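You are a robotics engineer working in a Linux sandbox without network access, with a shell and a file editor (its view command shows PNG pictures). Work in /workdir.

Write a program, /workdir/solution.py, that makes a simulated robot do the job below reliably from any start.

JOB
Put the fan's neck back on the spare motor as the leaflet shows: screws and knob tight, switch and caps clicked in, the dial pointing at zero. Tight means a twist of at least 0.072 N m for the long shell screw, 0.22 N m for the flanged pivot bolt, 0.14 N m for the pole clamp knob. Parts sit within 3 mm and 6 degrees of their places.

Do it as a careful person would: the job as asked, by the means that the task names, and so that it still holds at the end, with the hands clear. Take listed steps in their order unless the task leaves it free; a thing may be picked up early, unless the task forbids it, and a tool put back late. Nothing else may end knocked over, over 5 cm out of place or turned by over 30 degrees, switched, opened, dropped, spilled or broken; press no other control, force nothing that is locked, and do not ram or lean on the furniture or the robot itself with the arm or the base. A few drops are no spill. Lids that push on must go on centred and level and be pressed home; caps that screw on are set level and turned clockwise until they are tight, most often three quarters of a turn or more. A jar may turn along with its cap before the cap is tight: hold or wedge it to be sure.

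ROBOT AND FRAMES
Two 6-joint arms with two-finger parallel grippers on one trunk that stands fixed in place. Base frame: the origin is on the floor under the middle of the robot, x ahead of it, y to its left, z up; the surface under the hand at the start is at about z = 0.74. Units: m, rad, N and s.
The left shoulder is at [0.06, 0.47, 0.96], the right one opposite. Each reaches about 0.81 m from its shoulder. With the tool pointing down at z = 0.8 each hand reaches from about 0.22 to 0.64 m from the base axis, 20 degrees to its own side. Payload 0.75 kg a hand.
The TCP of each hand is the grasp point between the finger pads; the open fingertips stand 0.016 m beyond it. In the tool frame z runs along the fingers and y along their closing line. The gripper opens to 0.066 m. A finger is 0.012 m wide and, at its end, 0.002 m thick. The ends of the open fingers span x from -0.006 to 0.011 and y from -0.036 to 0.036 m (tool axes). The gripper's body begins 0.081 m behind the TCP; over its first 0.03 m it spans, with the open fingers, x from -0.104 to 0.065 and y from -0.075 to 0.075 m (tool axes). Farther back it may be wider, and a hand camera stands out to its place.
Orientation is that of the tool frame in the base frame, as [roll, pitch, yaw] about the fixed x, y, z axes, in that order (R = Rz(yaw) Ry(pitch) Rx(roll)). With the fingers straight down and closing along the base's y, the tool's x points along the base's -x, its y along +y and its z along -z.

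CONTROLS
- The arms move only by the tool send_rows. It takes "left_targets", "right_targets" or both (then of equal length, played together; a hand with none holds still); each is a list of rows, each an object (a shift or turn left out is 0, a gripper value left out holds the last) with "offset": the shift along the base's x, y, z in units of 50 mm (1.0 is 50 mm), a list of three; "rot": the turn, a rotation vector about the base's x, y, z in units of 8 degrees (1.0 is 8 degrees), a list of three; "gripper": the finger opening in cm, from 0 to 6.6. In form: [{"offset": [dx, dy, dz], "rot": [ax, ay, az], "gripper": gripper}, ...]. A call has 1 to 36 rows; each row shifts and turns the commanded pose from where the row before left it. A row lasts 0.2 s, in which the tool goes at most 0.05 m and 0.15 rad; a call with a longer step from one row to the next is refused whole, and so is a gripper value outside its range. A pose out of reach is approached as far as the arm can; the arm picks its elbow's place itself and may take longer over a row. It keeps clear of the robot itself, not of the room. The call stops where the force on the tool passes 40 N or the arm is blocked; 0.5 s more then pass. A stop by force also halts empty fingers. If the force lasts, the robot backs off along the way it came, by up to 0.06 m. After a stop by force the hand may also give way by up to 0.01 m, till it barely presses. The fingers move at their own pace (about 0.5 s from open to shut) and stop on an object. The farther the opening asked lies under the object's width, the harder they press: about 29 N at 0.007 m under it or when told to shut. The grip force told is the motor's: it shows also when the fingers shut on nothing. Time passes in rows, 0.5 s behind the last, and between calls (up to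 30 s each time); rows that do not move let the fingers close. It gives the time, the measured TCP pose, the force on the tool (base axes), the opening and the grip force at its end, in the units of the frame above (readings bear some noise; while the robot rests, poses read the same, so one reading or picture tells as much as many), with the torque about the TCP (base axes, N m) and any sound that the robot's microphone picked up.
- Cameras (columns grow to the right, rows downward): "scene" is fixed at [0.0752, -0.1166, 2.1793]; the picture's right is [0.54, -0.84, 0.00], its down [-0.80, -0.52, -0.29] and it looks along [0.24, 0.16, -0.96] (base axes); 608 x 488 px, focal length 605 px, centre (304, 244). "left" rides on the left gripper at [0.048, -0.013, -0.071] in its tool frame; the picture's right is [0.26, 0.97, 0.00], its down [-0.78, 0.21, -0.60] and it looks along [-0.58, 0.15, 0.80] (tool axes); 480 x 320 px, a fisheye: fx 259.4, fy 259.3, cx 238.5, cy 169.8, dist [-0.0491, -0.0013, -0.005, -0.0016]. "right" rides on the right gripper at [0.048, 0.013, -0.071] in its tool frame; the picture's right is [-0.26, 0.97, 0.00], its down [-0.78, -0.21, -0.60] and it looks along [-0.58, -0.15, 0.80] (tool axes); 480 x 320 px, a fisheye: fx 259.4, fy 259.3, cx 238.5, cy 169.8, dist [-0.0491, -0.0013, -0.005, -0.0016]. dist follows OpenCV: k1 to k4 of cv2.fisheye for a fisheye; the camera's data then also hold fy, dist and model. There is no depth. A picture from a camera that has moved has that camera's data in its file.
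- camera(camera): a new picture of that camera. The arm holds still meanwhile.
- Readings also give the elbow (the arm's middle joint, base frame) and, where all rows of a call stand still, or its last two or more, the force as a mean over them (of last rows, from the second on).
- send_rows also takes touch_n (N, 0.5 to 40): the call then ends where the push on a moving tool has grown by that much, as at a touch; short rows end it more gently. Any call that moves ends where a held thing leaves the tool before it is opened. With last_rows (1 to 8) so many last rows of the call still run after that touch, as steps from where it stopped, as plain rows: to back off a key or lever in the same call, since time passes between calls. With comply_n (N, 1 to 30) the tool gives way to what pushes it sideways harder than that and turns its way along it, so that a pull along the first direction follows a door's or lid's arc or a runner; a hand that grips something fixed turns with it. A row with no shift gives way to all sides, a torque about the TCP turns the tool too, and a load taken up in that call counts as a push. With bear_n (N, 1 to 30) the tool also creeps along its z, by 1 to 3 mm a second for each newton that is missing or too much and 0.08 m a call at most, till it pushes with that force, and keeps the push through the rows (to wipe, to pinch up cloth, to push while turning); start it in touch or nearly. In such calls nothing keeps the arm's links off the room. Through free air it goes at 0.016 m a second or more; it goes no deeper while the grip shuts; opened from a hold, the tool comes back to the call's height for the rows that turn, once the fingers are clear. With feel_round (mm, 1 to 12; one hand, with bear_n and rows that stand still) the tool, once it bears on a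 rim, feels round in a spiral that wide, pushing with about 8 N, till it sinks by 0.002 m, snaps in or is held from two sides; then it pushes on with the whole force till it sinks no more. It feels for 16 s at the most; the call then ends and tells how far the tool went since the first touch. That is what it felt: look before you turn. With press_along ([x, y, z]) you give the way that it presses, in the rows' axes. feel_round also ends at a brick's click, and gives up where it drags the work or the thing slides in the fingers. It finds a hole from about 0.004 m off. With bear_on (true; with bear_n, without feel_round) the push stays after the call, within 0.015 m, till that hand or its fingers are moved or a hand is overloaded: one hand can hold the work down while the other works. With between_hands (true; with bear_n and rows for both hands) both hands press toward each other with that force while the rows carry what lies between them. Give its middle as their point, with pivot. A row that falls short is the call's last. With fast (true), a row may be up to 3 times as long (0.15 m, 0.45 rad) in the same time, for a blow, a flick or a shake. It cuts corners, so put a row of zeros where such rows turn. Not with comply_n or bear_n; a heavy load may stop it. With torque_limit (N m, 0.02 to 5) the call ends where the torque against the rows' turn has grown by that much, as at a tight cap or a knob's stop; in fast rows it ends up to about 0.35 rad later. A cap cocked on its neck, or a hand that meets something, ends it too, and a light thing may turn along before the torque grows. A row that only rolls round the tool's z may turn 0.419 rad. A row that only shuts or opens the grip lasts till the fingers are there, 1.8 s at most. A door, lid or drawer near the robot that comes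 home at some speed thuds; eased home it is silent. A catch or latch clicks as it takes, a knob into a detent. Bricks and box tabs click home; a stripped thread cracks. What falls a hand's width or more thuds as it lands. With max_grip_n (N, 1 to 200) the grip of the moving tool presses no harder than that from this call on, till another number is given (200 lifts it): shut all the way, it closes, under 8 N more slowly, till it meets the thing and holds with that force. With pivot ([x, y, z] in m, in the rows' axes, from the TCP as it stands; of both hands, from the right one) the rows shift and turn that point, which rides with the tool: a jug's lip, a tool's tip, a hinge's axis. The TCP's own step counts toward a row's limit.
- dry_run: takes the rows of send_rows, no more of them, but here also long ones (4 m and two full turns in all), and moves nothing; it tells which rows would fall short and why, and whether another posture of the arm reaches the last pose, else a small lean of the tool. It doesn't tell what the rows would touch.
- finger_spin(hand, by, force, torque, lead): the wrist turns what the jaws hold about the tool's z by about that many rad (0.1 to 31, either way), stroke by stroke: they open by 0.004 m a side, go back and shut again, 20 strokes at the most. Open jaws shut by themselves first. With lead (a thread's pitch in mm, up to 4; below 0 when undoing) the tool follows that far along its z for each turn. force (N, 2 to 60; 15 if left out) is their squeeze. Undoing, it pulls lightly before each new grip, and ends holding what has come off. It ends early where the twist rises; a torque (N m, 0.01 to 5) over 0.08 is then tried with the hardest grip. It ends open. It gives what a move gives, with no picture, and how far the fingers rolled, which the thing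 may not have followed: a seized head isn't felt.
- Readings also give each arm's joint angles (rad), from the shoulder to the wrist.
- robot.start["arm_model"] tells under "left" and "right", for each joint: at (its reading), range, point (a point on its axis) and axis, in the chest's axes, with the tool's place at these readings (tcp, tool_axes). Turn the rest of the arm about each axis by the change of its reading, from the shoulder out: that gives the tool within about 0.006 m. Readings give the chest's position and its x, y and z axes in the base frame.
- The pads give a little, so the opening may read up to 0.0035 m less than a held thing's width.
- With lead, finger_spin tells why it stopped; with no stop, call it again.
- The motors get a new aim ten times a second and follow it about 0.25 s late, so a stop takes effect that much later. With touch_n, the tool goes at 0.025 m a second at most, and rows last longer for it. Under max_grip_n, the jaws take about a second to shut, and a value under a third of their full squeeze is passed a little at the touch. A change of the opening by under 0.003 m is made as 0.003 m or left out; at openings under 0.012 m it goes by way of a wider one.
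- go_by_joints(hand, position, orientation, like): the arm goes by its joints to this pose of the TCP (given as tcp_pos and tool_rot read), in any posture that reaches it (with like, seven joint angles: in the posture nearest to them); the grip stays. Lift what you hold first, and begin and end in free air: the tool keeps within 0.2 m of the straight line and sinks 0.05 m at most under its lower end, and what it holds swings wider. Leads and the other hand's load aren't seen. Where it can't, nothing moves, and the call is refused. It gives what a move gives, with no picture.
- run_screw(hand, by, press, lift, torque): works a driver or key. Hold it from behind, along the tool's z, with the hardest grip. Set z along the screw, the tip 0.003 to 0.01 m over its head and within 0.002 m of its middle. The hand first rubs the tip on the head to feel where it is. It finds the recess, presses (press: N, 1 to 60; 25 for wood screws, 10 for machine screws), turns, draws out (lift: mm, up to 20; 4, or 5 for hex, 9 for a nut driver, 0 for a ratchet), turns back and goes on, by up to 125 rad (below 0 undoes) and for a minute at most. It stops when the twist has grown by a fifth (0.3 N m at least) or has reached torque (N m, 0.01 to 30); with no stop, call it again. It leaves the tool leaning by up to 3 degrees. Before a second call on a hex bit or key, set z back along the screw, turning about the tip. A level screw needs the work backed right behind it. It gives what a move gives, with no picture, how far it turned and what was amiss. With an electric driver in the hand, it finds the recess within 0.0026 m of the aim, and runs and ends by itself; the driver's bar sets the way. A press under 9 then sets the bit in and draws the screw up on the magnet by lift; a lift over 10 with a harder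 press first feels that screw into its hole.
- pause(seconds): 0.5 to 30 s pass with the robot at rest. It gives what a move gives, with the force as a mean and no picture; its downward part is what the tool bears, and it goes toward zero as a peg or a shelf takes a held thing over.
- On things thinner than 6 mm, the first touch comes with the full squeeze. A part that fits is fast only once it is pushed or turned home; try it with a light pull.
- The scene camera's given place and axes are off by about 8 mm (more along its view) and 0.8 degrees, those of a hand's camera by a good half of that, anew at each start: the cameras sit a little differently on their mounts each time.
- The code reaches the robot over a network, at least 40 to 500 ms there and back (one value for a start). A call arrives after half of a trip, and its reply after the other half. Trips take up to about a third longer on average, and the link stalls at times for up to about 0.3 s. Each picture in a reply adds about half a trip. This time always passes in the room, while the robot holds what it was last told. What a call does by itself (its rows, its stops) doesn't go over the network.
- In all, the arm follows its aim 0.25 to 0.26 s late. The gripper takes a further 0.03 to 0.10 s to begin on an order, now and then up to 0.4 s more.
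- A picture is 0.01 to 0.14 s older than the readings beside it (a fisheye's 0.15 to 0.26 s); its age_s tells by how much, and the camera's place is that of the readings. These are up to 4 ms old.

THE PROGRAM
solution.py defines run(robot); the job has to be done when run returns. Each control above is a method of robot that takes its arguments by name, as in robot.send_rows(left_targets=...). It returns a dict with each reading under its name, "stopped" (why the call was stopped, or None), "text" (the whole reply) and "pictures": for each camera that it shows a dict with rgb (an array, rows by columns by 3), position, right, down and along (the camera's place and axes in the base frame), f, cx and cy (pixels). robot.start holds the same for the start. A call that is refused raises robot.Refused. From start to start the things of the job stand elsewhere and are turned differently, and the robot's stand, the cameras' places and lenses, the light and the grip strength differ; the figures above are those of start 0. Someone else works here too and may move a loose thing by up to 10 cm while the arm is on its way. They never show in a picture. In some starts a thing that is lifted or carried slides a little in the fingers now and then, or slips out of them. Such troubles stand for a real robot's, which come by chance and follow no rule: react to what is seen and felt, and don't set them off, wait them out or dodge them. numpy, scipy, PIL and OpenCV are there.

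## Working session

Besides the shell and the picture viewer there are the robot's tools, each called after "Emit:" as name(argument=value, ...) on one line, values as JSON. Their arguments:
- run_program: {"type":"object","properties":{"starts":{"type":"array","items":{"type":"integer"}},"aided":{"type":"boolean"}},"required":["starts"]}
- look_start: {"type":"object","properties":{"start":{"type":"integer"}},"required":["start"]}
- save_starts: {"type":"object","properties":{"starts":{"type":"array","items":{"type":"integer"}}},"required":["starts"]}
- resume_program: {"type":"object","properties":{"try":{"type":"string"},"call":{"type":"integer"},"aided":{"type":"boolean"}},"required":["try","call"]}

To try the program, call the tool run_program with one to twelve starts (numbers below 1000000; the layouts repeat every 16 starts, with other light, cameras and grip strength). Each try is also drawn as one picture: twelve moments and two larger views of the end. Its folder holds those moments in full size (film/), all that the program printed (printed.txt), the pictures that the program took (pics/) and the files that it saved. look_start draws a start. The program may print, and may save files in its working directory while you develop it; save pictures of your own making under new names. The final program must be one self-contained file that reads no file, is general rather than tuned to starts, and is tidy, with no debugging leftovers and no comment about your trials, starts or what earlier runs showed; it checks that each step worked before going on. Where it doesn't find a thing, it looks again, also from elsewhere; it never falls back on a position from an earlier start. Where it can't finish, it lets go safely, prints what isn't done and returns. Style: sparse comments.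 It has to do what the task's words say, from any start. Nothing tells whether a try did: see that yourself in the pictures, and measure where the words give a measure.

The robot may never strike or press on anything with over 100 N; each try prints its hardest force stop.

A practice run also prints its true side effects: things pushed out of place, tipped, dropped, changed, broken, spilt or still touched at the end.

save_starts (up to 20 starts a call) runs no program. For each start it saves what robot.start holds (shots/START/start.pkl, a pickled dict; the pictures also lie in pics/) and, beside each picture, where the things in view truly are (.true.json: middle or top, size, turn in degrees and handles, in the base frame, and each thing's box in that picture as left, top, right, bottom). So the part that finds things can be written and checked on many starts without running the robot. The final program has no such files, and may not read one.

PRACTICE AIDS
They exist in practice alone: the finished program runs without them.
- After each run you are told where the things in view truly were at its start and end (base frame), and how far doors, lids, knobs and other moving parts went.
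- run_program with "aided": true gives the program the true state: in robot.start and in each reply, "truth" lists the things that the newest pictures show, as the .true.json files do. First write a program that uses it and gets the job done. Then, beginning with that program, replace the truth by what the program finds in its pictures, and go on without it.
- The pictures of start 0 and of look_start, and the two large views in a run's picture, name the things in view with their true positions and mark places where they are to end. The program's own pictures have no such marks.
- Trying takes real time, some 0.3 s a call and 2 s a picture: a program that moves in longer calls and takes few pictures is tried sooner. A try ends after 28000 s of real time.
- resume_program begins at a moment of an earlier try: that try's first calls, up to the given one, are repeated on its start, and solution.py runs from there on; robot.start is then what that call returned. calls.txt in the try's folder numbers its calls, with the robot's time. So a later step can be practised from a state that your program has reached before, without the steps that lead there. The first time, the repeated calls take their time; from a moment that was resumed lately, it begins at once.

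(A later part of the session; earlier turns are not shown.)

```bash
cd /workdir; cat src/a_geom.py src/d_arm.py
```

```text
import collections
import contextlib
import copy
import functools
import itertools

import cv2
import numpy as np
from scipy import ndimage
from scipy.spatial import ConvexHull

MM = 0.001
DEG = np.pi / 180
TABLE = 0.74
EX, EY, EZ = np.eye(3)


# ---------------------------------------------------------------- poses

def norm(v):
    return float(np.linalg.norm(v))


def unit(v):
    v = np.asarray(v, float)
    return v / (np.linalg.norm(v, axis=-1, keepdims=True) + 1e-12)


def rot(w):
    return cv2.Rodrigues(np.asarray(w, float))[0]


def rotvec(R):
    w = np.array([R[2, 1] - R[1, 2], R[0, 2] - R[2, 0], R[1, 0] - R[0, 1]]) / 2
    s, c = norm(w), (np.trace(R) - 1) / 2
    if s < 1e-4:
        return w if c > 0 else cv2.Rodrigues(np.ascontiguousarray(R))[0].ravel()
    return w * np.arctan2(s, c) / s


def pose(p=(0, 0, 0), R=None):
    T = np.eye(4)
    T[:3, 3] = p
    if R is not None:
        T[:3, :3] = R
    return T


def shift(x=0.0, y=0.0, z=0.0):
    """A translation given in millimetres."""
    return pose(np.array([x, y, z]) * MM)


def turn(axis, degrees):
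    return pose(R=rot(np.asarray(axis) * degrees * DEG))


def inv(T):
    return pose(-T[:3, :3].T @ T[:3, 3], T[:3, :3].T)


def apply(T, points):
    return np.asarray(points) @ T[:3, :3].T + T[:3, 3]


def exp(x):
    return pose(x[:3], rot(x[3:6]))


def log(T):
    return np.r_[T[:3, 3], rotvec(T[:3, :3])]


def about(point, w):
    R = rot(w)
    return pose(point - R @ point, R)


def skew(v):
    return np.array([[0, -v[2], v[1]], [v[2], 0, -v[0]], [-v[1], v[0], 0]])


def adjoint(T):
    R = T[:3, :3]
    A = np.zeros((6, 6))
    A[:3, :3] = A[3:, 3:] = R
    A[:3, 3:] = skew(T[:3, 3]) @ R
    return A


def spread(mm, degrees):
    """Covariance of a pose from standard deviations along and about its axes."""
    return np.diag(np.r_[np.ones(3) * mm * MM, np.ones(3) * degrees * DEG] ** 2)


def heading(v):
    return np.arctan2(v[1], v[0]) / DEG


def angle(a, b):
    return np.arccos(np.clip(unit(a) @ unit(b), -1, 1)) / DEG


def wrap(degrees, period=360):
    return (degrees + period / 2) % period - period / 2


# ---------------------------------------------------------------- solids (sizes in millimetres)

GRAZE = 0.15 * MM


def line(a, b, step=1.0):
    """Samples of an edge: rows of point and tangent."""
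    a, b = np.array(a, float), np.array(b, float)
    n = max(1, round(norm(b - a) / step))
    s = (np.arange(n)[:, None] + 0.5) / n
    return np.hstack([(a + s * (b - a)) * MM, np.tile(unit(b - a), (n, 1))])


def outline(corners, step=1.0):
    return np.vstack([line(a, b, step) for a, b in zip(corners, np.roll(corners, -1, 0))])


def circle(r, z, x=0.0, y=0.0):
    n = max(16, round(2 * np.pi * r))
    a = (np.arange(n) + 0.5) * 2 * np.pi / n
    c, s, o = np.cos(a), np.sin(a), np.zeros(n)
    return np.stack([(x + r * c) * MM, (y + r * s) * MM, o + z * MM, -s, c, o], 1)


def moved(T, edges):
    return np.hstack([apply(T, edges[:, :3]), edges[:, 3:] @ T[:3, :3].T])


def span(planes, origin, rays):
    """Where rays from one origin enter and leave a convex set of planes."""
    rate = rays @ planes[:, :3].T
    rate[np.abs(rate) < 1e-9] = 1e-9
    t = -(planes[:, :3] @ origin + planes[:, 3]) / rate
    return np.maximum(np.where(rate < 0, t, 0).max(1), 0), np.where(rate > 0, t, 9).min(1)


class Hull:
    def __init__(self, corners, drawn=True):
        self.corners = np.array(corners, float) * MM
        hull = ConvexHull(self.corners)
        self.planes = np.unique(hull.equations.round(7), axis=0)
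        edges = [np.zeros((0, 6))]
        for i, j in itertools.product(range(len(hull.simplices)), range(3)):
            k = hull.neighbors[i, j]
            if drawn and k > i and hull.equations[i, :3] @ hull.equations[k, :3] < 0.95:
                edges.append(line(*self.corners[np.delete(hull.simplices[i], j)] / MM))
        self.creases = np.vstack(edges)

    def edges(self, eye):
        return self.creases

    def hit(self, origin, rays):
        near, far = span(self.planes + [0, 0, 0, GRAZE], origin, rays)
        return np.where(near < far, near, np.inf)

    def distance(self, points):
        return (points @ self.planes[:, :3].T + self.planes[:, 3]).max(-1)


def box(x, y, z, drawn=True):
    """Each side is a (from, to) pair, or a width about zero."""
    sides = [s if isinstance(s, tuple) else (-s / 2, s / 2) for s in (x, y, z)]
    return Hull(list(itertools.product(*sides)), drawn)


class Lathe:
    """A closed (radius, height) profile turned about z; half keeps only the side with that sign of x."""

    CELL = 0.1

    def __init__(self, profile, place=None, half=0, drawn=True):
        P = np.array(profile, float)
        self.place = np.eye(4) if place is None else place
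        self.back, self.half, self.drawn = inv(self.place), half, drawn
        r, low, high = P[:, 0].max(), P[:, 1].min(), P[:, 1].max()
        self.bound = box((-r * (half <= 0), r * (half >= 0)), 2 * r, (low, high), False)
        self.corners = apply(self.place, self.bound.corners)
        self.low = low - 1
        solid = np.zeros((int((high - low + 2) / self.CELL), int((r + 1) / self.CELL)), np.uint8)
        cv2.fillPoly(solid, [np.round((P - [0, self.low]) / self.CELL).astype(np.int32)], 1)
        outer, inner = (cv2.distanceTransform(m, cv2.DIST_L2, 5) for m in (1 - solid, solid))
        self.field = (outer - inner + solid) * self.CELL * MM
        creases, bends, walls = [np.zeros((0, 6))], [np.zeros((0, 10))], []
        for a, b, c in zip(np.roll(P, 1, 0), P, np.roll(P, -1, 0)):
            if b[0] > 0 and angle(b - a, c - b) > 32:
                creases.append(circle(*b))
            elif b[0] > 0:
                ring = circle(*b)
                bends.append(np.hstack([ring, np.tile(np.r_[b - a, c - b], (len(ring), 1))]))
            if abs(c[1] - b[1]) > 0.01 and b[0] + c[0] > 0:
                walls.append(line([b[0], 0, b[1]], [c[0], 0, c[1]]))
        if half:
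            creases += [outline([(0, s * p[0], p[1]) for p in P]) for s in (1, -1)]
        self.creases, self.bends, self.walls = np.vstack(creases), np.vstack(bends), np.vstack(walls)

    def edges(self, eye):
        if not self.drawn:
            return np.zeros((0, 6))
        e = apply(self.back, eye)
        r, z, dr, dz = self.walls[:, [0, 2, 3, 5]].T
        cos = (r + dr / dz * (e[2] - z)) / (np.hypot(e[0], e[1]) + 1e-9)
        ok = np.abs(cos) < 0.98
        B = self.bends
        out, up = ((e[:2] - B[:, :2]) * unit(B[:, :2])).sum(1), e[2] - B[:, 2]
        found = [self.creases, B[(B[:, 7] * out - B[:, 6] * up) * (B[:, 9] * out - B[:, 8] * up) < 0, :6]]
        for side in (1, -1):
            a = np.arctan2(e[1], e[0]) + side * np.arccos(cos[ok])
            c, s = np.cos(a), np.sin(a)
            points = np.stack([r[ok] * c, r[ok] * s, z[ok]], 1)
            normals = np.stack([dz[ok] * c, dz[ok] * s, -dr[ok]], 1)
            found.append(np.hstack([points, unit(np.cross(normals, points - e))]))
        found = np.vstack(found)
        return moved(self.place, found[found[:, 0] * self.half >= 0])

    def inner_distance(self, x, y, z):
        rows, cols = self.field.shape
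        u, v = np.sqrt(x * x + y * y) / (self.CELL * MM), (z / MM - self.low) / self.CELL
        i, j = np.clip(v, 0, rows - 1), np.minimum(u, cols - 1)
        beyond = np.sqrt((u - j) ** 2 + (v - i) ** 2) * (self.CELL * MM)
        return self.field[(i + 0.5).astype(np.int32), (j + 0.5).astype(np.int32)] + beyond

    def hit(self, origin, rays):
        origin, rays = apply(self.back, origin), rays @ self.place[:3, :3]
        near, far = span(self.bound.planes + [0, 0, 0, GRAZE], origin, rays)
        depth = np.full(len(rays), np.inf)
        ids = np.flatnonzero(near < far)
        t = near[ids]
        while len(ids):
            d = self.inner_distance(*(origin + rays[ids] * t[:, None]).T)
            inside = d < -GRAZE
            depth[ids[inside]] = t[inside]
            t = t + np.maximum(0.8 * d, 0) + 0.6 * MM
            on = ~inside & (t < far[ids])
            ids, t = ids[on], t[on]
        return depth

    def distance(self, points):
        p = apply(self.back, points)
        d = self.inner_distance(p[..., 0], p[..., 1], p[..., 2])
        return np.maximum(d, -self.half * p[..., 0]) if self.half else d


def tube(outer, z0, z1, inner=0.0, place=None, drawn=True):
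    return Lathe([(inner, z0), (outer, z0), (outer, z1), (inner, z1)], place, drawn=drawn)


class Shape:
    """Solids, and marks: further edges drawn on them."""

    def __init__(self, solids, marks=()):
        self.solids, self.marks = solids, list(marks)
        self.lows, self.highs = np.array([(s.corners.min(0), s.corners.max(0)) for s in solids]).transpose(1, 0, 2)
        self.low, self.high = self.lows.min(0), self.highs.max(0)
        self.middle = (self.low + self.high) / 2
        self.radius = norm(self.high - self.low) / 2

    def hit(self, origin, rays):
        middles, sizes = (self.lows + self.highs) / 2 - origin, (self.highs - self.lows) / 2
        passing = np.maximum(middles @ rays.T, 0) ** 2 > (middles ** 2 - sizes ** 2).sum(1)[:, None]
        depth = np.full(len(rays), np.inf)
        for solid, ids in zip(self.solids, map(np.flatnonzero, passing)):
            if len(ids):
                depth[ids] = np.minimum(depth[ids], solid.hit(origin, rays[ids]))
        return depth

    def distance(self, points):
        return np.min([s.distance(points) for s in self.solids], 0)

    def edges(self, eye):
        return np.vstack([s.edges(eye) for s in self.solids] + self.marks)

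    def __add__(self, other):
        return Shape(self.solids + other.solids, self.marks + other.marks)


# ---------------------------------------------------------------- an arm

DOWN = turn(EY, 180)
PAD = np.array([3.0, 0, 13.0]) * MM
TIP = np.array([0, 0, 15.4]) * MM
WIDEST = 66 * MM
REACH = 0.6
# A joint hangs by SAG, trails its aim by PLAY in the way it last moved, and gives by 1 / STIFFNESS under a torque.
SAG = np.array([0, 20.0, 8.0, 0, 1.0, 0]) * 1e-3
PLAY = np.array([2.5, 15.0, 6.0, 3.0, 3.5, 3.0]) * 1e-3
LEEWAY = np.array([0.05, 0.003, 0.05, 0.05, 0.05, 0.05])
TICK = 1.6e-3
STIFFNESS = np.array([200.0, 430, 430, 100, 100, 50])
# Doubt about the arm's base, its joints' zeros and the camera's mount.
DOUBT = np.r_[np.array([20, 20, 7]) * MM, np.array([0.4, 0.4, 2, 0.6, 0.6, 0.6, 2.5, 2.5, 2.5]) * DEG, [3.5 * MM] * 3, [0.45 * DEG] * 3]
FINGERS = {side: finger_shape(side) for side in (1, -1)}
FAT_FINGERS = {side: finger_shape(side, 0.9) for side in (1, -1)}


class Trouble(Exception):
    """A step went otherwise than planned."""


def spun(axis, angles):
    """Rotations about one coordinate axis, as a stack of poses."""
    i, j = (axis + 1) % 3, (axis + 2) % 3
    T = np.zeros(np.shape(angles) + (4, 4)) + np.eye(4)
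    T[..., i, i] = T[..., j, j] = np.cos(angles)
    T[..., j, i] = np.sin(angles)
    T[..., i, j] = -T[..., j, i]
    return T


def small_log(T):
    w = [T[..., 2, 1] - T[..., 1, 2], T[..., 0, 2] - T[..., 2, 0], T[..., 1, 0] - T[..., 0, 1]]
    return np.concatenate([T[..., :3, 3], np.stack(w, -1) / 2], -1)


def lifted(T, height):
    return pose(EZ * height) @ T


def between(A, B, share):
    return pose(A[:3, 3] + share * (B[:3, 3] - A[:3, 3]), rot(share * rotvec(B[:3, :3] @ A[:3, :3].T)) @ A[:3, :3])


class Arm:
    """Kinematics, calibration and motion. Poses are true ones; joint values are as the motors read them."""

    def __init__(self, robot, side):
        self.robot, self.side = robot, side
        model, chest = robot.start["arm_model"][side], np.array(robot.start["chest position"])
        self.shoulder, elbow, wrist = np.array(model["point"])[[1, 3, 5]] + chest
        tool = pose(model["tcp"] + chest, np.array(model["tool_axes"]).T)
        self.links = norm(elbow - self.shoulder), norm(wrist - elbow), norm(tool[:3, 3] - wrist)
        self.forget()
        real = [0, 1, 3, 4, 5, 6]
        q = self.nominal_joints(tool)
        self.signs = np.sign((self.jacobian(q)[3:].T * np.array(model["axis"])[real]).sum(1))
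        self.zeros = q - self.signs * np.array(model["at"])[real]
        self.limits = np.sort(self.zeros + self.signs * np.array(model["range"])[real].T, 0) + [[1], [-1]] * LEEWAY
        self.read(robot.start)
        self.lens = Picture(robot.start["pictures"][side])
        self.mount = inv(self.nominal(self.q)) @ self.lens.T
        self.aim, self.way, self.lag = self.q, np.zeros(6), -SAG
        self.held, self.grasp, self.clicked = None, None, False

    # kinematics

    def chain(self, q):
        """Frames at the elbow, the wrist and the tool."""
        upper, fore, hand = (pose(EX * length) for length in self.links)
        elbow = pose(self.shoulder) @ spun(2, q[..., 0]) @ spun(1, q[..., 1]) @ upper
        wrist = elbow @ spun(1, q[..., 2]) @ fore
        return elbow, wrist, wrist @ spun(0, q[..., 3]) @ spun(1, q[..., 4]) @ spun(0, q[..., 5]) @ (hand @ spun(1, np.pi / 2))

    def nominal(self, q):
        return self.chain(q)[2]

    def nominal_joints(self, T):
        upper, fore, hand = self.links
        v = T[..., :3, 3] - hand * T[..., :3, 2] - self.shoulder
        waist = np.arctan2(v[..., 1], v[..., 0])
        elbow = np.arccos(np.clip(((v * v).sum(-1) - upper ** 2 - fore ** 2) / (2 * upper * fore), -1, 1))
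        shoulder = -np.arctan2(v[..., 2], np.hypot(v[..., 0], v[..., 1])) - np.arctan2(fore * np.sin(elbow), upper + fore * np.cos(elbow))
        M = spun(1, -shoulder - elbow) @ spun(2, -waist) @ T @ spun(1, -np.pi / 2)
        wrist = np.arctan2(M[..., 1, 0], -M[..., 2, 0]), np.arccos(np.clip(M[..., 0, 0], -1, 1)), np.arctan2(M[..., 0, 1], M[..., 0, 2])
        return np.stack([waist, shoulder, elbow, *wrist], -1)

    def base(self, errors):
        return pose(self.shoulder) @ exp(errors[:6]) @ pose(-self.shoulder)

    def true(self, q, errors=None):
        errors = self.errors if errors is None else errors
        return self.base(errors) @ self.nominal(q + errors[6:12])

    def joints(self, T):
        return self.nominal_joints(inv(self.base(self.errors)) @ T) - self.errors[6:12]

    def stretch(self, q):
        upper, fore, _ = self.links
        return np.sqrt(upper ** 2 + fore ** 2 + 2 * upper * fore * np.cos(q[..., 2]))

    def allows(self, q):
        within = ((q > self.limits[0]) & (q < self.limits[1])).all(-1)
        return within & (self.stretch(q) < REACH) & (self.stretch(q) > 0.17) & (q[..., 4] > 0.2) & (np.abs(q[..., [0, 3]]) < 1.9).all(-1)

    def jacobian(self, q, point=(0, 0, 0)):
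        """How a point of the tool moves and turns with each joint, in the room's axes."""
        T = self.true(q + np.vstack([np.zeros(6), np.eye(6) * 1e-6])) @ pose(point)
        return adjoint(pose(R=T[0, :3, :3])) @ small_log(inv(T[0]) @ T[1:]).T / 1e-6

    @property
    def tool(self):
        return self.true(self.q)

    # calibration

    def forget(self):
        self.errors, self.doubt, self.sightings = np.zeros(18), np.diag(DOUBT ** 2), []

    def eye(self, q, errors=None):
        """The camera's pose in the room, or without joint values in the tool's frame."""
        errors = self.errors if errors is None else errors
        mount = self.mount @ exp(errors[12:])
        return mount if q is None else self.true(q, errors) @ mount

    def eye_jacobian(self, q):
        back = np.linalg.inv(self.eye(q))
        return np.stack([small_log(back @ self.eye(q, self.errors + e)) for e in np.eye(18) * 1e-6], -1) / 1e-6

    def compare(self, picture, shape, T, others, carried=False, **search):
        """Fits a shape whose pose T is known, in the room or on the tool, within the doubt about the camera."""
        A, J = adjoint(inv(T) @ picture.T), self.eye_jacobian(None if carried else picture.q)
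        return Fit(shape, T, A @ (2 * J @ self.doubt @ J.T + spread(0.4, 0.12)) @ A.T, [picture], others, **search)

    def learn(self, picture, T, fit, carried=False):
        """Takes a good fit as a measurement of where the camera truly is."""
        if fit.count < 60 or fit.score < 0.27:
            return False
        q, A = None if carried else picture.q, adjoint(inv(fit.T) @ picture.T)
        information = 0.3 * A.T @ fit.information @ A
        information = np.linalg.solve(np.eye(6) + information @ spread(0.15, 0.05), information)
        self.sightings.append((q, self.eye(q) @ inv(picture.T) @ T @ inv(fit.T) @ picture.T, information))
        self.calibrate()
        self.place(picture)
        return True

    def recentre(self):
        """Shifts and turns all sightings so that the arm's base stands at its own place; returns that change."""
        change = inv(self.base(self.errors * np.isin(range(18), (0, 1, 5))))
        self.sightings = [(q, T if q is None else change @ T, information) for q, T, information in self.sightings]
        self.calibrate()
        return change

    def calibrate(self):
        groups = [[s for s in self.sightings if (s[0] is None) == carried] for carried in (False, True)]
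        for _ in range(3):
            H, b = np.diag(DOUBT ** -2), -self.errors / DOUBT ** 2
            for group in filter(None, groups):
                q, seen, information = zip(*group)
                q = None if q[0] is None else np.array(q)
                miss = small_log(np.linalg.inv(self.eye(q)) @ np.array(seen))
                J = np.broadcast_to(self.eye_jacobian(q), (len(miss), 6, 18))
                chi = np.einsum("ni,nij,nj->n", miss, information, miss)
                weighted = J.transpose(0, 2, 1) @ (np.array(information) / np.sqrt(1 + chi / 8)[:, None, None])
                H, b = H + (weighted @ J).sum(0), b + (weighted @ miss[..., None]).sum(0)[:, 0]
            self.doubt = np.linalg.inv(H)
            self.errors = self.errors + self.doubt @ b

    def place(self, picture):
        picture.T = self.eye(picture.q)
        back = inv(self.eye(None))
        picture.blockers[:2] = [(FAT_FINGERS[s], back @ pose(EY * s * picture.width / 2)) for s in (1, -1)]

    def picture(self):
        picture = Picture(self.robot.camera(camera=self.side)["pictures"][self.side])
        picture.q, picture.width, picture.arm = self.q, self.width, self
        self.place(picture)
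        return picture

    def sight_fingers(self, picture):
        solids = [Hull(s.corners / MM + [0, side * picture.width / MM / 2, 0], i == 0)
                  for side in (1, -1) for i, s in enumerate(FINGERS[side].solids)]
        picture.blockers = []
        fit = self.compare(picture, Shape(solids), self.true(picture.q), [], carried=True, **WIDE_SEARCH)
        self.learn(picture, self.true(picture.q), fit, carried=True)
        self.place(picture)
        return fit

    # motion

    def read(self, reply):
        self.q = self.zeros + self.signs * np.delete(reply[self.side + "_joint angles"], 2)
        self.width = reply[self.side + "_width"]
        self.force, self.torque = np.array(reply[self.side + "_contact_force"]), np.array(reply[self.side + "_ft_torque"])

    def aim_for(self, q, way=0):
        """The aim under which the joints come to rest at q, having moved a given way; the shoulder's load grows with reach."""
        load = np.ones(6)
        load[1] = (self.links[0] * np.cos(q[1]) + self.links[1] * np.cos(q[1] + q[2])) / 0.48
        return q + (self.lag + PLAY * way) * load

    def jump(self, q, mend=True):
        """Goes by the joints, after which the aim is known exactly, whereas rows let it drift."""
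        T = self.nominal(q)
        angles = np.arctan2(T[2, 1], T[2, 2]), -np.arcsin(T[2, 0]), np.arctan2(T[1, 0], T[0, 0])
        like = np.insert((q - self.zeros) * self.signs, 2, 0)
        self.moved(q, self.robot.go_by_joints(hand=self.side, position=T[:3, 3].tolist(), orientation=np.array(angles).tolist(),
                                              like=like.tolist()), mend)

    def moved(self, aim, reply, mend=True):
        self.read(reply)
        self.aim = aim
        self.clicked |= any(line.startswith("heard") and ("snap" in line or "click" in line) for line in reply["text"].splitlines())
        if reply["stopped"]:
            self.aim, self.way = self.q, np.zeros(6)
            if mend:
                with contextlib.suppress(self.robot.Refused):
                    self.jump(self.aim_for(self.q), mend=False)
            raise Trouble(f"the {self.side} arm was stopped")

    def play(self, aims, opening=None, **limits):
        """Sends joint aims as rows."""
        steps = []
        for a, b in zip([self.aim, *aims], aims):
            way = log(inv(self.nominal(a)) @ self.nominal(b)) * np.any(a[:5] != b[:5])
            steps += list(np.linspace(a, b, 2 + int(max(norm(way[:3]) / 0.048, norm(way[3:]) / 0.145)))[1:])
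        for first in range(0, len(steps), 36):
            part = np.array(steps[first:first + 36])
            T = self.nominal(np.vstack([self.aim, part]))
            rows = [{"offset": ((B[:3, 3] - A[:3, 3]) / 0.05).round(9).tolist(),
                     "rot": (rotvec(B[:3, :3] @ A[:3, :3].T) / (8 * DEG)).round(9).tolist()} for A, B in zip(T, T[1:])]
            if opening is not None:
                rows[0]["gripper"] = float(np.clip(opening * 100, 0, 6.6))
            self.moved(part[-1], self.robot.send_rows(**{self.side + "_targets": rows}, **limits))

    def follow(self, path, opening=None, rest=0, free=True):
        """Moves the joints along a path. In free air, what they fall short by is made up for in later moves."""
        aims, start = [], self.q
        for before, q in zip([start, *path], path):
            self.way = np.clip(self.way + (q - before) / 0.0005, -1, 1)
            aims.append(self.aim_for(q, self.way))
        self.play(aims + aims[-1:] * rest, opening)
        if free:
            short = (path[-1] - self.q) * (np.abs(self.q - start) > 0.006)
            self.lag = np.clip(self.lag + 0.2 * short, -SAG - PLAY, -SAG + PLAY)

    def nudge(self, step, relax=False, ticks=1):
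        """A small step of some joints; one that sticks gets a further tick each time. Relaxed, the others don't creep."""
        way = np.sign(step)
        change = way * np.maximum(way * (self.aim_for(self.q + step, 0.85 * way) - self.aim), ticks * TICK)
        if relax:
            change = np.where(way, change, self.aim_for(self.q) - self.aim)
        self.way = np.where(way, way, self.way * (not relax))
        try:
            self.jump(self.aim + change)
        except self.robot.Refused as e:
            note("refused", e)
            self.play([self.aim + change])

    def grip(self, opening):
        self.play([self.aim], opening)

    def paced(self, a, b):
        """A straight way in joint space, cut into rows."""
        shares = np.linspace(0, 1, 41)
        T = self.nominal(a + shares[:, None] * (b - a))
        steps = small_log(np.linalg.inv(T[:-1]) @ T[1:])
        time = np.r_[0, np.cumsum(np.maximum(np.linalg.norm(steps[:, :3], axis=1) / 0.032, np.linalg.norm(steps[:, 3:], axis=1) / 0.1))]
        return list(a + np.interp(np.linspace(0, time[-1], int(time[-1]) + 2)[1:], time, shares)[:, None] * (b - a))

    def glide(self, T, pace=6 * MM, **how):
        """Moves the tool in a straight line."""
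        start = self.tool
        way = log(inv(start) @ T)
        n = 1 + int(max(norm(way[:3]) / pace, norm(way[3:]) / 0.08))
        path = self.joints(np.array([between(start, T, (i + 1) / n) for i in range(n)]))
        if (self.stretch(path) > REACH + 4 * MM).any() or np.abs(np.diff([self.q, *path], axis=0)).max() > 1:
            raise Trouble("that lies out of reach")
        self.follow(list(path), **how)

    def settle(self, T, point=PAD, within=0.45 * MM, height=None, tries=9):
        """Sets the wrist so that the shoulder alone, in going down, takes a point of the tool to its place in T.

        With a tolerance for the height, the elbow takes it there instead, which it does in finer steps.
        """
        joints = [1 if height is None else 2, 3, 4, 5]
        for left in range(tries, -1, -1):
            miss = apply(T, point) - apply(self.tool, point)
            twist = rotvec(T[:3, :3] @ self.tool[:3, :3].T)[2]
            J = self.jacobian(self.q, point)[[0, 1, 2, 5]]
            if height is not None and abs(miss[2]) < height:
                miss[2] = 0
            step, A = np.zeros(6), J[:, joints]
            step[joints] = np.linalg.solve(A.T @ A + 0.01 ** 2 * np.eye(4), A.T @ np.r_[miss, twist])
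            off = np.abs(step) * np.r_[0, 0, 0, np.linalg.norm(J[:2, 3:5], axis=0), 0.045] / within
            off[2] = 0 if height is None else abs(miss[2]) / height
            if off.max() < 1 or not left:
                return
            step *= off >= 1
            if 0 < abs(step[3]) < 0.005:
                step[0], step[3] = step[3] * (J[:2, 3] @ J[:2, 0]) / (J[:2, 0] @ J[:2, 0]), 0
            self.nudge(step, relax=True)

    def trim(self, T, point=PAD, within=1 * MM):
        """Brings all joints to their values for T, till a point of the tool is in its place."""
        for _ in range(6):
            step = self.joints(T) - self.q
            if norm(apply(T, point) - apply(self.tool, point)) < within or np.abs(step).max() < 1.5 * TICK:
                return
            self.nudge(step * (np.abs(step) > 1.5 * TICK), relax=True)

    def height(self, T, point=PAD):
        return (apply(self.tool, point) - apply(T, point))[2]

    def bears(self):
        return self.force[2] > 8

    def dip(self, T, point=PAD, ticks=1):
        """Lowers the tool by the shoulder till it bears or is down at T; tells how far above T it is then."""
        for _ in range(14):
            left = self.height(T, point)
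            if left < 0.6 * MM or self.bears():
                break
            self.nudge(np.eye(6)[1] * min(left, 3 * MM) / -self.jacobian(self.q, point)[2, 1], ticks=ticks)
            note("sink", self, T, point)
        return self.height(T, point)
```

```bash
cd /workdir; cat src/b_shapes.py src/e_parts.py
```

```text
# ---------------------------------------------------------------- what the things look like

# In the cradle's frame, whose origin lies on the table under the pivot post.
TOP = (-290, 385), (-900, 625)
SCREW_HOLES = dict(screw1=shift(45.2, -172, 4), screw2=shift(45.2, -200, 4))
KNOB_HOLE = shift(45.2, -263.7, 15.6)
DRIVER_HOLE = shift(10.5, -358, 5.5)


def lying(z):
    """Lays a lathe's axis along x at height z; its own x then points down."""
    return shift(z=z) @ turn(EY, 90)


def cradle_shape():
    plate, seat, cheek, gap, side, step, saddle = 9.4, 55.8, 71.9, 19.9, 33.0, 40.1, (-167.4, -145.7)
    solids = [
        box((-175.3, step), 91.0, (0, plate)),
        box((step, 181.0), (-71.6, 87.4), (0, plate)),
        box((-99.5, -44.5), 59.0, (plate, 45.4)),
        box(saddle, 2 * gap, (plate, seat), False),
        box(saddle, (gap, side), (plate, cheek)),
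        box(saddle, (-side, -gap), (plate, cheek)),
        box((-13.5, 13.1), 30.8, (plate, 48.5)),
    ]
    marks = [circle(3.7, plate + 0.3, x, y) for x in (-129.6, 20.5) for y in (-37.9, 37.9)]
    marks += [line((x, -gap, seat), (x, gap, seat)) for x in saddle]
    return Shape(solids, marks)


def motor_shape():
    under, lug_top, mount, axis = 48.5, 57.7, 26.4, shift(115, 0, 75.5) @ turn(EX, 90)
    section = [(a * x, b * z) for a in (1, -1) for b in (1, -1) for x, z in ((1, 0.38), (0.82, 0.82), (0.38, 1))]
    return Shape([
        tube(18.8, under, lug_top),
        box((10.0, mount), 28.0, (under, lug_top), False),
        tube(7.3, lug_top, 79.2, 3.2),
        box((mount, 51.5), (-33.2, 28.8), (47.9, 102.2)),
        Hull([(115 + r * x, y, 75.5 + r * z) for x, z in section for y, r in ((-63, 66), (58, 60), (82, 44))], False),
        tube(20, 60, 82, place=axis, drawn=False),
        tube(3, 60, 142, place=axis, drawn=False),
        box((170, 205), (15, 55), (55, 95), False),
    ])


def stands_shape():
    rack_top, block_top, tray, rail, rails, seat_top = 26.1, 70.0, 5.8, 6.4, (-172.0, -127.3), 12.2
    solids = [
        box((28.2, 62.1), (-284.6, -154.9), (0, rack_top)),
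        box((-13.7, 35.9), (-382.9, -333.4), (0, block_top)),
        box((-183.5, -116.2), (-154.7, -95.3), (0, tray)),
        box(rails, (-140.8, -135.6), (tray, rail)),
        box(rails, (-114.0, -108.8), (tray, rail)),
        box((-139.7, -109.6), (-374.7, -344.7), (0, seat_top)),
        box((-208.4, -191.0), (-319.7, -280.2), (0, 8.8)),
    ]
    row = 45.2
    marks = [circle(3.1, rack_top, row, -229.7), circle(3.0, rack_top, row, -263.7),
             circle(4.0, block_top, 11.1, -358.1), circle(5.5, seat_top, -124.6, -359.8)]
    return Shape(solids, marks)


def surroundings_shape():
    """The walls, and the other fan with its propeller and leaflet."""
    return Shape([
        box((-500, 500), (645, 800), (0, 900), False),
        box((385, 500), (-1300, 800), (0, 900), False),
        tube(105, 0, 36, place=shift(-142, -746), drawn=False),
        box((-290, 200), (-1300, -905), (0, 450), False),
        Hull([(x, y, z) for y in (-1100, -675) for x, z in ((175, 0), (310, 270), (385, 270), (385, 0))], False),
    ])


def driver_shape():
    handle = [(0, 99), (9, 99), (12.8, 104), (12.8, 113), (11, 122), (16.2, 147), (16.6, 185), (16.3, 195), (13.5, 201), (7, 204.5), (0, 205)]
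    return Shape([Lathe([(0, 0), (0.8, 0), (3, 5), (3, 99), (0, 99)]), Lathe(handle)], [circle(11.6, 124), circle(16.8, 185)])


def hand_shape():
    """A hand that holds the screwdriver."""
    fingers = [Hull(s.corners / MM + [0, 14 * side, 0], False) for side in (1, -1) for s in finger_shape(side, 1.5).solids]
    boxes = ((38, 68), 60, (-100, -63)), ((-35, 35), 154, (-115, -81)), ((-108, 0), 60, (-135, -81)), (78, 78, (-240, -100))
    return Shape(fingers + [box(*sides, False) for sides in boxes])


def leaflet_shape():
    return Shape([Hull([(x, y, z) for y in (-210, 210) for x, z in ((-96.5, 0), (35, 266), (96.5, 266), (96.5, 0))])])


def lower_shape():
    rim, floor, outer, inner, top, eye, lobe = 29.9, 9.5, 48.8, 45.8, 29.5, 71.7, 17.9
    end, pipe, bore, post, under, fence = -107.3, 19.5, 16.5, 35.1, 20.5, 14.9
    bowl = Lathe([(0, 0), (33.2, 0), (44.4, 12), (outer, 24), (outer, rim), (inner, rim), (44, 20), (39.1, floor), (0, floor)])
    lip, lip_end = 13.0, end + 2
    trough = Lathe([(lip, end), (pipe, end), (pipe, -44), (bore, -44), (bore, lip_end), (lip, lip_end)], lying(rim), 1)
    thick, thin, hole, shoulder, post_top = 5.2, 4.4, 2.2, rim, 33.4
    posts = [Lathe([(hole, floor), (thick, floor), (thick, shoulder), (thin, shoulder), (thin, post_top), (hole, post_top)],
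                   shift(y=y)) for y in (-post, post)]
    web = 12.9
    solids = [bowl, trough, tube(lobe, under, top, 8.4, shift(eye)), box((46, eye - 12), 2 * web, (under, top), False)]
    marks = [line((47, y, top), (eye - 13, y, top)) for y in (-web, web)]
    wall, square, apart, length, width = 0.9, 15.3, 26.6, 8.0, 17.5
    for x, a, b in ((-apart, length, width), (0, square, square), (apart, length, width)):
        for s in (1, -1):
            solids.append(box((x + s * a, x + s * (a + wall)), 2 * b, (floor, fence), False))
            solids.append(box((x - a - wall, x + a + wall), (s * b, s * (b + wall)), (floor, fence), False))
        for w, z in ((0, floor), (0, fence), (wall, fence)):
            marks.append(outline([(x - a - w, -b - w, z), (x + a + w, -b - w, z), (x + a + w, b + w, z), (x - a - w, b + w, z)]))
    return Shape(solids + posts, marks)


def upper_shape():
    top, hole, end, pipe, post = 30.3, 3.9, -106.1, 19.4, 34.8
    dome = Lathe([(45, 0), (48, 0), (47.9, 8), (45.5, 15), (42.2, 21), (38.2, 26), (34, 28.5), (27, top), (hole, top),
                  (hole, 28), (27, 28), (40, 19)])
    trough = Lathe([(13, end), (pipe, end), (pipe, -42), (16, -42), (16, end + 2), (13, end + 2)], lying(0), -1)
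    boss, bore, boss_top = 7.1, 3.2, 29.5
    solids = [tube(boss, 22, boss_top, bore, shift(y=y)) for y in (-post, post)]
    solids += [tube(8.3, 22, 36.4, 5.7, shift(31.0)), tube(7.2, 17, 31.0, 3.5, shift(-79.5))]
    return Shape([dome, trough] + solids)


def switch_shape():
    side, height = 27.5, 27.7
    return Shape([box(side, side, (0, height)), tube(1.5, height, 61.5)])


def dial_shape():
    deck = 12.6
    stripe = outline([(x, y, 23) for x, y in ((4.5, -1.4), (16, -1.4), (16, 1.4), (4.5, 1.4))])
    return Shape([tube(17.0, 0, deck), box(32.7, 6.4, (deck, 22.9))], [stripe])


def bush_shape():
    neck, hole = 6.3, 3.2
    return Shape([tube(4.9, 0, neck, hole), tube(8.0, neck, 17.8, hole)])


def bolt_shape():
    return Shape([tube(2.3, 0, 23.8), tube(10.4, 23.8, 25.3), tube(4.7, 25.3, 29.3)])


def knob_shape():
    neck, under, top = 11.0, 16.2, 26.2
    marks = [outline([turn(EZ, 22.5 * i)[:3, 0] * (13.8, 15.9)[i % 2] + z * EZ for i in range(16)]) for z in (under, top)]
    return Shape([tube(2.4, 0, neck), tube(5.4, neck, under), tube(13.4, under, top, drawn=False)], marks)


def screw_shape():
    neck, head = 40.0, 4.4
    return Shape([tube(2.4, 0, neck), Lathe([(0, neck), (head, neck), (head, 42.9), (3.5, 43.9), (0, 43.9)])])


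def ring_shape():
    return Shape([tube(18.8, 0, 8.1, 8.9)])


def washer_shape():
    return Shape([tube(13.8, 0, 4.1, 8.5)])


def cap_shape():
    r = 17.3
    return Shape([Lathe([(0, 0), (r, 0), (r, 11.8), (15.5, 14.0), (0, 14.0)])])


def capacitor_shape():
    return Shape([box(31.7, 13.6, (0, 29.7))])


def terminal_shape():
    return Shape([box(31.3, 13.4, (0, 23.7))])


def sleeve_shape():
    half = 26.5
    return Shape([tube(15.9, -half, half, 13.0)])


def finger_shape(side, grow=0.0):
    """One finger in the tool's frame, with the jaws shut."""
    near, far, near_z, far_z, thick = 8.6, -3.4, 15.4, 15.3, 1.8
    tip_y, root_near, root_far, root_in, root_out, root_side = -0.2, 19.7, -9.0, 5.2, 26.0, 20.0
    blade = [(near, tip_y, near_z), (far, tip_y, far_z), (near, tip_y + thick, near_z), (far, tip_y + thick, far_z),
             (root_near, root_in, -41), (root_far, root_in, -41), (root_side, root_out, -41), (root_far, root_out, -41)]
    knuckle = [(x, y, z) for y in (4.5, 24.5) for x, z in ((-7, -41), (21, -40.5), (27, -45), (30, -53), (27, -66), (-11, -66))]
    solids = []
    for corners in (np.array(blade), np.array(knuckle)):
        corners = np.vstack([corners + np.array(c) * grow for c in itertools.product((-1, 1), repeat=3)]) if grow else corners
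        solids.append(Hull(corners * [1, side, 1], drawn=not solids and not grow))
    return Shape(solids)


# ---------------------------------------------------------------- the parts

ROUND = 24
TURNS, PITCH = 6, 0.8 * MM
# Redness and brightness beside the table's wood.
BLACK, WHITE, GREY, STEEL, RED, BROWN, ORANGE = (0, -1.8), (0, 0.9), (0, 0.4), (0, 0), (0.85, -0.9), (0.35, -0.9), (0.35, -0.3)


def hand_points():
    """Points of the shut right hand: place, the way it goes as the jaws open, and the room that it needs."""
    rows = []
    for side, z in itertools.product((1, -1), (15.6, 12, 8, 3, -3, -10, -19, -30, -41)):
        s = (15.6 - z) / 56.6
        for x, y in itertools.product(np.linspace(-3.4 - 5.6 * s, 8.6 + 11.4 * s, 3), (5 * s, 2 + 21 * s)):
            rows.append((x, side * y, z, side, 0.6 + 4 * s))
    rows += [(x, side * y, z, side, 6) for side in (1, -1) for x in (-12, 9, 30) for y, z in ((4, -55), (25, -55), (28, -70))]
    rows += [(x, side * 34, -88, side, 16) for side in (1, -1) for x in (-15, 15)]
    rows += [(x, y, -92, 0, 18) for x in (-22, 0, 22) for y in np.linspace(-46, 46, 5)]
    rows += [(x, y, -98, 0, 18) for x in (-10, 10) for y in (-61, 61)]
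    rows += [(x, y, z, 0, room) for y in (-12, 12) for x, z, room in (
        (-93, -100, 24), (-72, -110, 24), (-45, -118, 22), (-12, -125, 29), (12, -125, 29))]
    rows += [(54, 15, -79, 0, 16), (40, 10, -93, 0, 15)]
    rows += [(0, 0, z, 0, 39) for z in (-150, -175)]
    return np.array(rows) * [MM, MM, MM, 0.5, MM]


HAND = hand_points()


def pinch(z, width, x=0.0, across=(0,), dislike=0.0, askew=0):
    """Places where the pads can close on a part: frame (closing along its y), width, a cost, and how far askew will do to fetch it."""
    return [(shift(x, 0, z) @ (turn(EZ, a) if np.isscalar(a) else a), width * MM, dislike, askew) for a in across]


class Thing:
    """A shape, and T, where it is believed to be."""

    def __init__(self, shape, T=None):
        self.shape, self.T, self.sure = shape, T, False


class Part(Thing):
    """A loose part, the ways it can rest and those it may be set down in. It looks the same after 1 / fold of a turn about its z."""

    def __init__(self, name, shape, fold, colour, pinches, rests=(0,), stays=None):
        super().__init__(shape)
        self.name, self.fold, self.colour, self.fitted = name, fold, colour, False
        self.turns = spun(2, np.arange(fold) * 2 * np.pi / fold)
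        points = np.vstack([shape.edges(eye)[:, :3] for eye in (EX, EY)])
        self.points = points[np.unique((points / (0.13 * shape.radius)).round(), axis=0, return_index=True)[1]]
        leans = [[turn(EY, r) if np.isscalar(r) else r for r in ways] for ways in (rests, stays or rests[:1])]
        self.rests, self.stays = ([lifted(R, -(points @ R[2, :3]).min()) for R in ways] for ways in leans)
        grips = [(F @ turn(EZ, flip) @ turn(EY, tilt) @ DOWN @ pose(-PAD), *rest)
                 for F, *rest in pinches for flip in ((0, 180) if fold % 2 or F[2, 1] or F[0, 3] else (0,)) for tilt in np.arange(-180, 180, 7.5)]
        grips = [g for g in grips if shape.distance(apply(g[0], HAND[:, :3] + HAND[:, 3:4] * EY * (g[1] + 2 * MM))).min() > 0]
        self.grips, self.widths, self.dislikes, self.askews = map(np.array, zip(*grips))

    def resting(self, T):
        """The rest that is nearest to a pose."""
        return max(self.rests, key=lambda rest: ((T @ self.turns)[:, 2, :3] @ rest[2, :3]).max())

    def settled(self, T, floor):
        """The pose in which it comes to rest when let go at T."""
        rest = self.resting(T)
        T = max(T @ self.turns, key=lambda T: T[2, :3] @ rest[2, :3])
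        R = T @ inv(rest)
        rest = turn(EZ, heading([R[0, 0] + R[1, 1], R[1, 0] - R[0, 1]])) @ rest
        return pose([*(apply(T, self.shape.middle) - apply(rest, self.shape.middle))[:2], floor]) @ rest

    def doubt(self, T, mm, degrees):
        """Covariance in the part's frame, from deviations about its middle in the axes that T is given in."""
        A = adjoint(inv(T) @ pose(apply(T, self.shape.middle)))
        A[5] *= self.fold != ROUND
        return A @ spread(mm, degrees) @ A.T


def make_parts():
    around, flat = np.arange(0, 180, 30), turn(EX, 90)
    screws = [Part(f"{side} shell screw", screw_shape(), ROUND, STEEL, pinch(42.5, 8.2) + pinch(24, 4.8, dislike=1, askew=40), (87,))
              for side in ("left", "right")]
    return dict(
        ring=Part("tilt ring", ring_shape(), ROUND, BLACK, pinch(5, 37.4) + pinch(7, 37.4, dislike=0.3)),
        lower=Part("lower shell", lower_shape(), 1, WHITE, pinch(28, 38.6, -59), (0, 180)),
        switch=Part("switch", switch_shape(), 4, BROWN, pinch(18, 27.5) + pinch(14, 27.5, dislike=0.5, askew=20), (0, 90), (0, 90)),
        terminal=Part("terminal block", terminal_shape(), 2, ORANGE,
                      pinch(16, 13.4, askew=40) + pinch(16, 31.4, across=(90,)), (0, flat, 90)),
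        capacitor=Part("capacitor", capacitor_shape(), 2, BLACK, pinch(21, 13.6, askew=40) + pinch(21, 31.7, across=(90,)), (0, flat)),
        sleeve=Part("pole sleeve", sleeve_shape(), ROUND, BLACK, pinch(0, 31.8, askew=40) + pinch(0, 51, across=(flat,), dislike=1, askew=10)
                    + pinch(-17, 31.8, dislike=1, askew=20) + pinch(17, 31.8, dislike=1, askew=20)
                    + pinch(-22, 7, 13.5, (90,), 3, 60) + pinch(22, 7, 13.5, (90,), 3, 60), (90, 0)),
        upper=Part("upper shell", upper_shape(), 1, WHITE, pinch(25, 14.4, -79.5, (90,))),
        screw1=screws[0],
        screw2=screws[1],
        washer=Part("washer", washer_shape(), ROUND, RED, pinch(3.6, 27.4) + pinch(5, 27.4, dislike=0.3) + pinch(6, 27.4, dislike=1)),
        bolt=Part("pivot bolt", bolt_shape(), ROUND, STEEL, pinch(25, 20.8) + pinch(14, 4.6, dislike=1, askew=50)
                  + pinch(26.5, 8, -7, (turn(EY, 19) @ flat,), dislike=2, askew=20), (71, 180), (71, 90)),
        bush=Part("cord bush", bush_shape(), ROUND, BLACK, pinch(13, 15.8), (0, 90, 180), (0, 90)),
        cap=Part("pivot cap", cap_shape(), ROUND, GREY, pinch(8, 34.6)),
        knob=Part("clamp knob", knob_shape(), 8, BLACK, pinch(22, 29.6, across=(0, 15, 30), askew=20)
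                  + pinch(18.5, 29.6, across=(0, 22), dislike=1), (52, 90, 0, 180, 148), (52, 86)),
        dial=Part("dial", dial_shape(), 1, BLACK, pinch(18, 6.4) + pinch(8, 34, across=around, dislike=0.3)),
    )


class Seat:
    """Where a part goes on its base part. It first meets something `entry` millimetres higher, with its point `lead`."""

    def __init__(self, base, T, entry, lead=(0, 0, 0), drop=0.0, push=(), thread=None):
        self.base, self.T, self.push, self.thread = base, T, [v * MM for v in push], thread
        self.entry, self.lead, self.drop = entry * MM, np.array(lead) * MM, drop * MM


class Thread:
    """The twist that a fastener needs, and the fingertips' height and width for running it in and for tightening it."""

    def __init__(self, torque, running, tightening, follow=1.0, squeeze=200):
        self.torque, self.follow, self.squeeze = torque, follow, squeeze
        self.running, self.tightening = np.array(running) * MM, np.array(tightening) * MM


# In the leaflet's order.
SEATS = dict(
    ring=Seat(None, shift(0, 0, 57.7), 21.5),
    lower=Seat(None, shift(-71.7, 0, 46), 13, (71.7, 0, 20.5)),
    switch=Seat("lower", shift(0, 0, 9.7), 5, push=(27.7, 14)),
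    terminal=Seat("lower", shift(26.5, 0, 9.7) @ turn(EZ, 90), 5),
    capacitor=Seat("lower", shift(-26.5, 0, 9.7) @ turn(EZ, 90), 5),
    sleeve=Seat("lower", shift(-77, 0, 29.6) @ turn(EY, 90), 16, drop=5),
    upper=Seat("lower", shift(0, 0, 30), 13),
    screw1=Seat("upper", shift(0, 34.8, -10.8), 40.3, drop=5, thread=Thread(0.072, (42.6, 8.2), (41.7, 8.2), follow=0.5)),
    screw2=Seat("upper", shift(0, -34.8, -10.8), 40.3, drop=5, thread=Thread(0.072, (42.6, 8.2), (41.7, 8.2), follow=0.5)),
    washer=Seat(None, shift(0, 0, 75.9), 3.5),
    bolt=Seat(None, shift(0, 0, 56.3), 23, drop=6, thread=Thread(0.22, (27.2, 9.2), (24.6, 20.8))),
    bush=Seat("upper", shift(31, 0, 30.1), 6.3, push=(17.8, 8)),
    cap=Seat(None, shift(0, 0, 75.2), 10, push=(14, 12)),
    knob=Seat("upper", shift(-79.5, 0, 20), 11, drop=5, thread=Thread(0.14, (19, 30.5), (19, 30.5), follow=0, squeeze=11)),
    dial=Seat("upper", shift(0, 0, 30.5) @ turn(EZ, 90), 6.5, push=(22.9, 0)),
)
```

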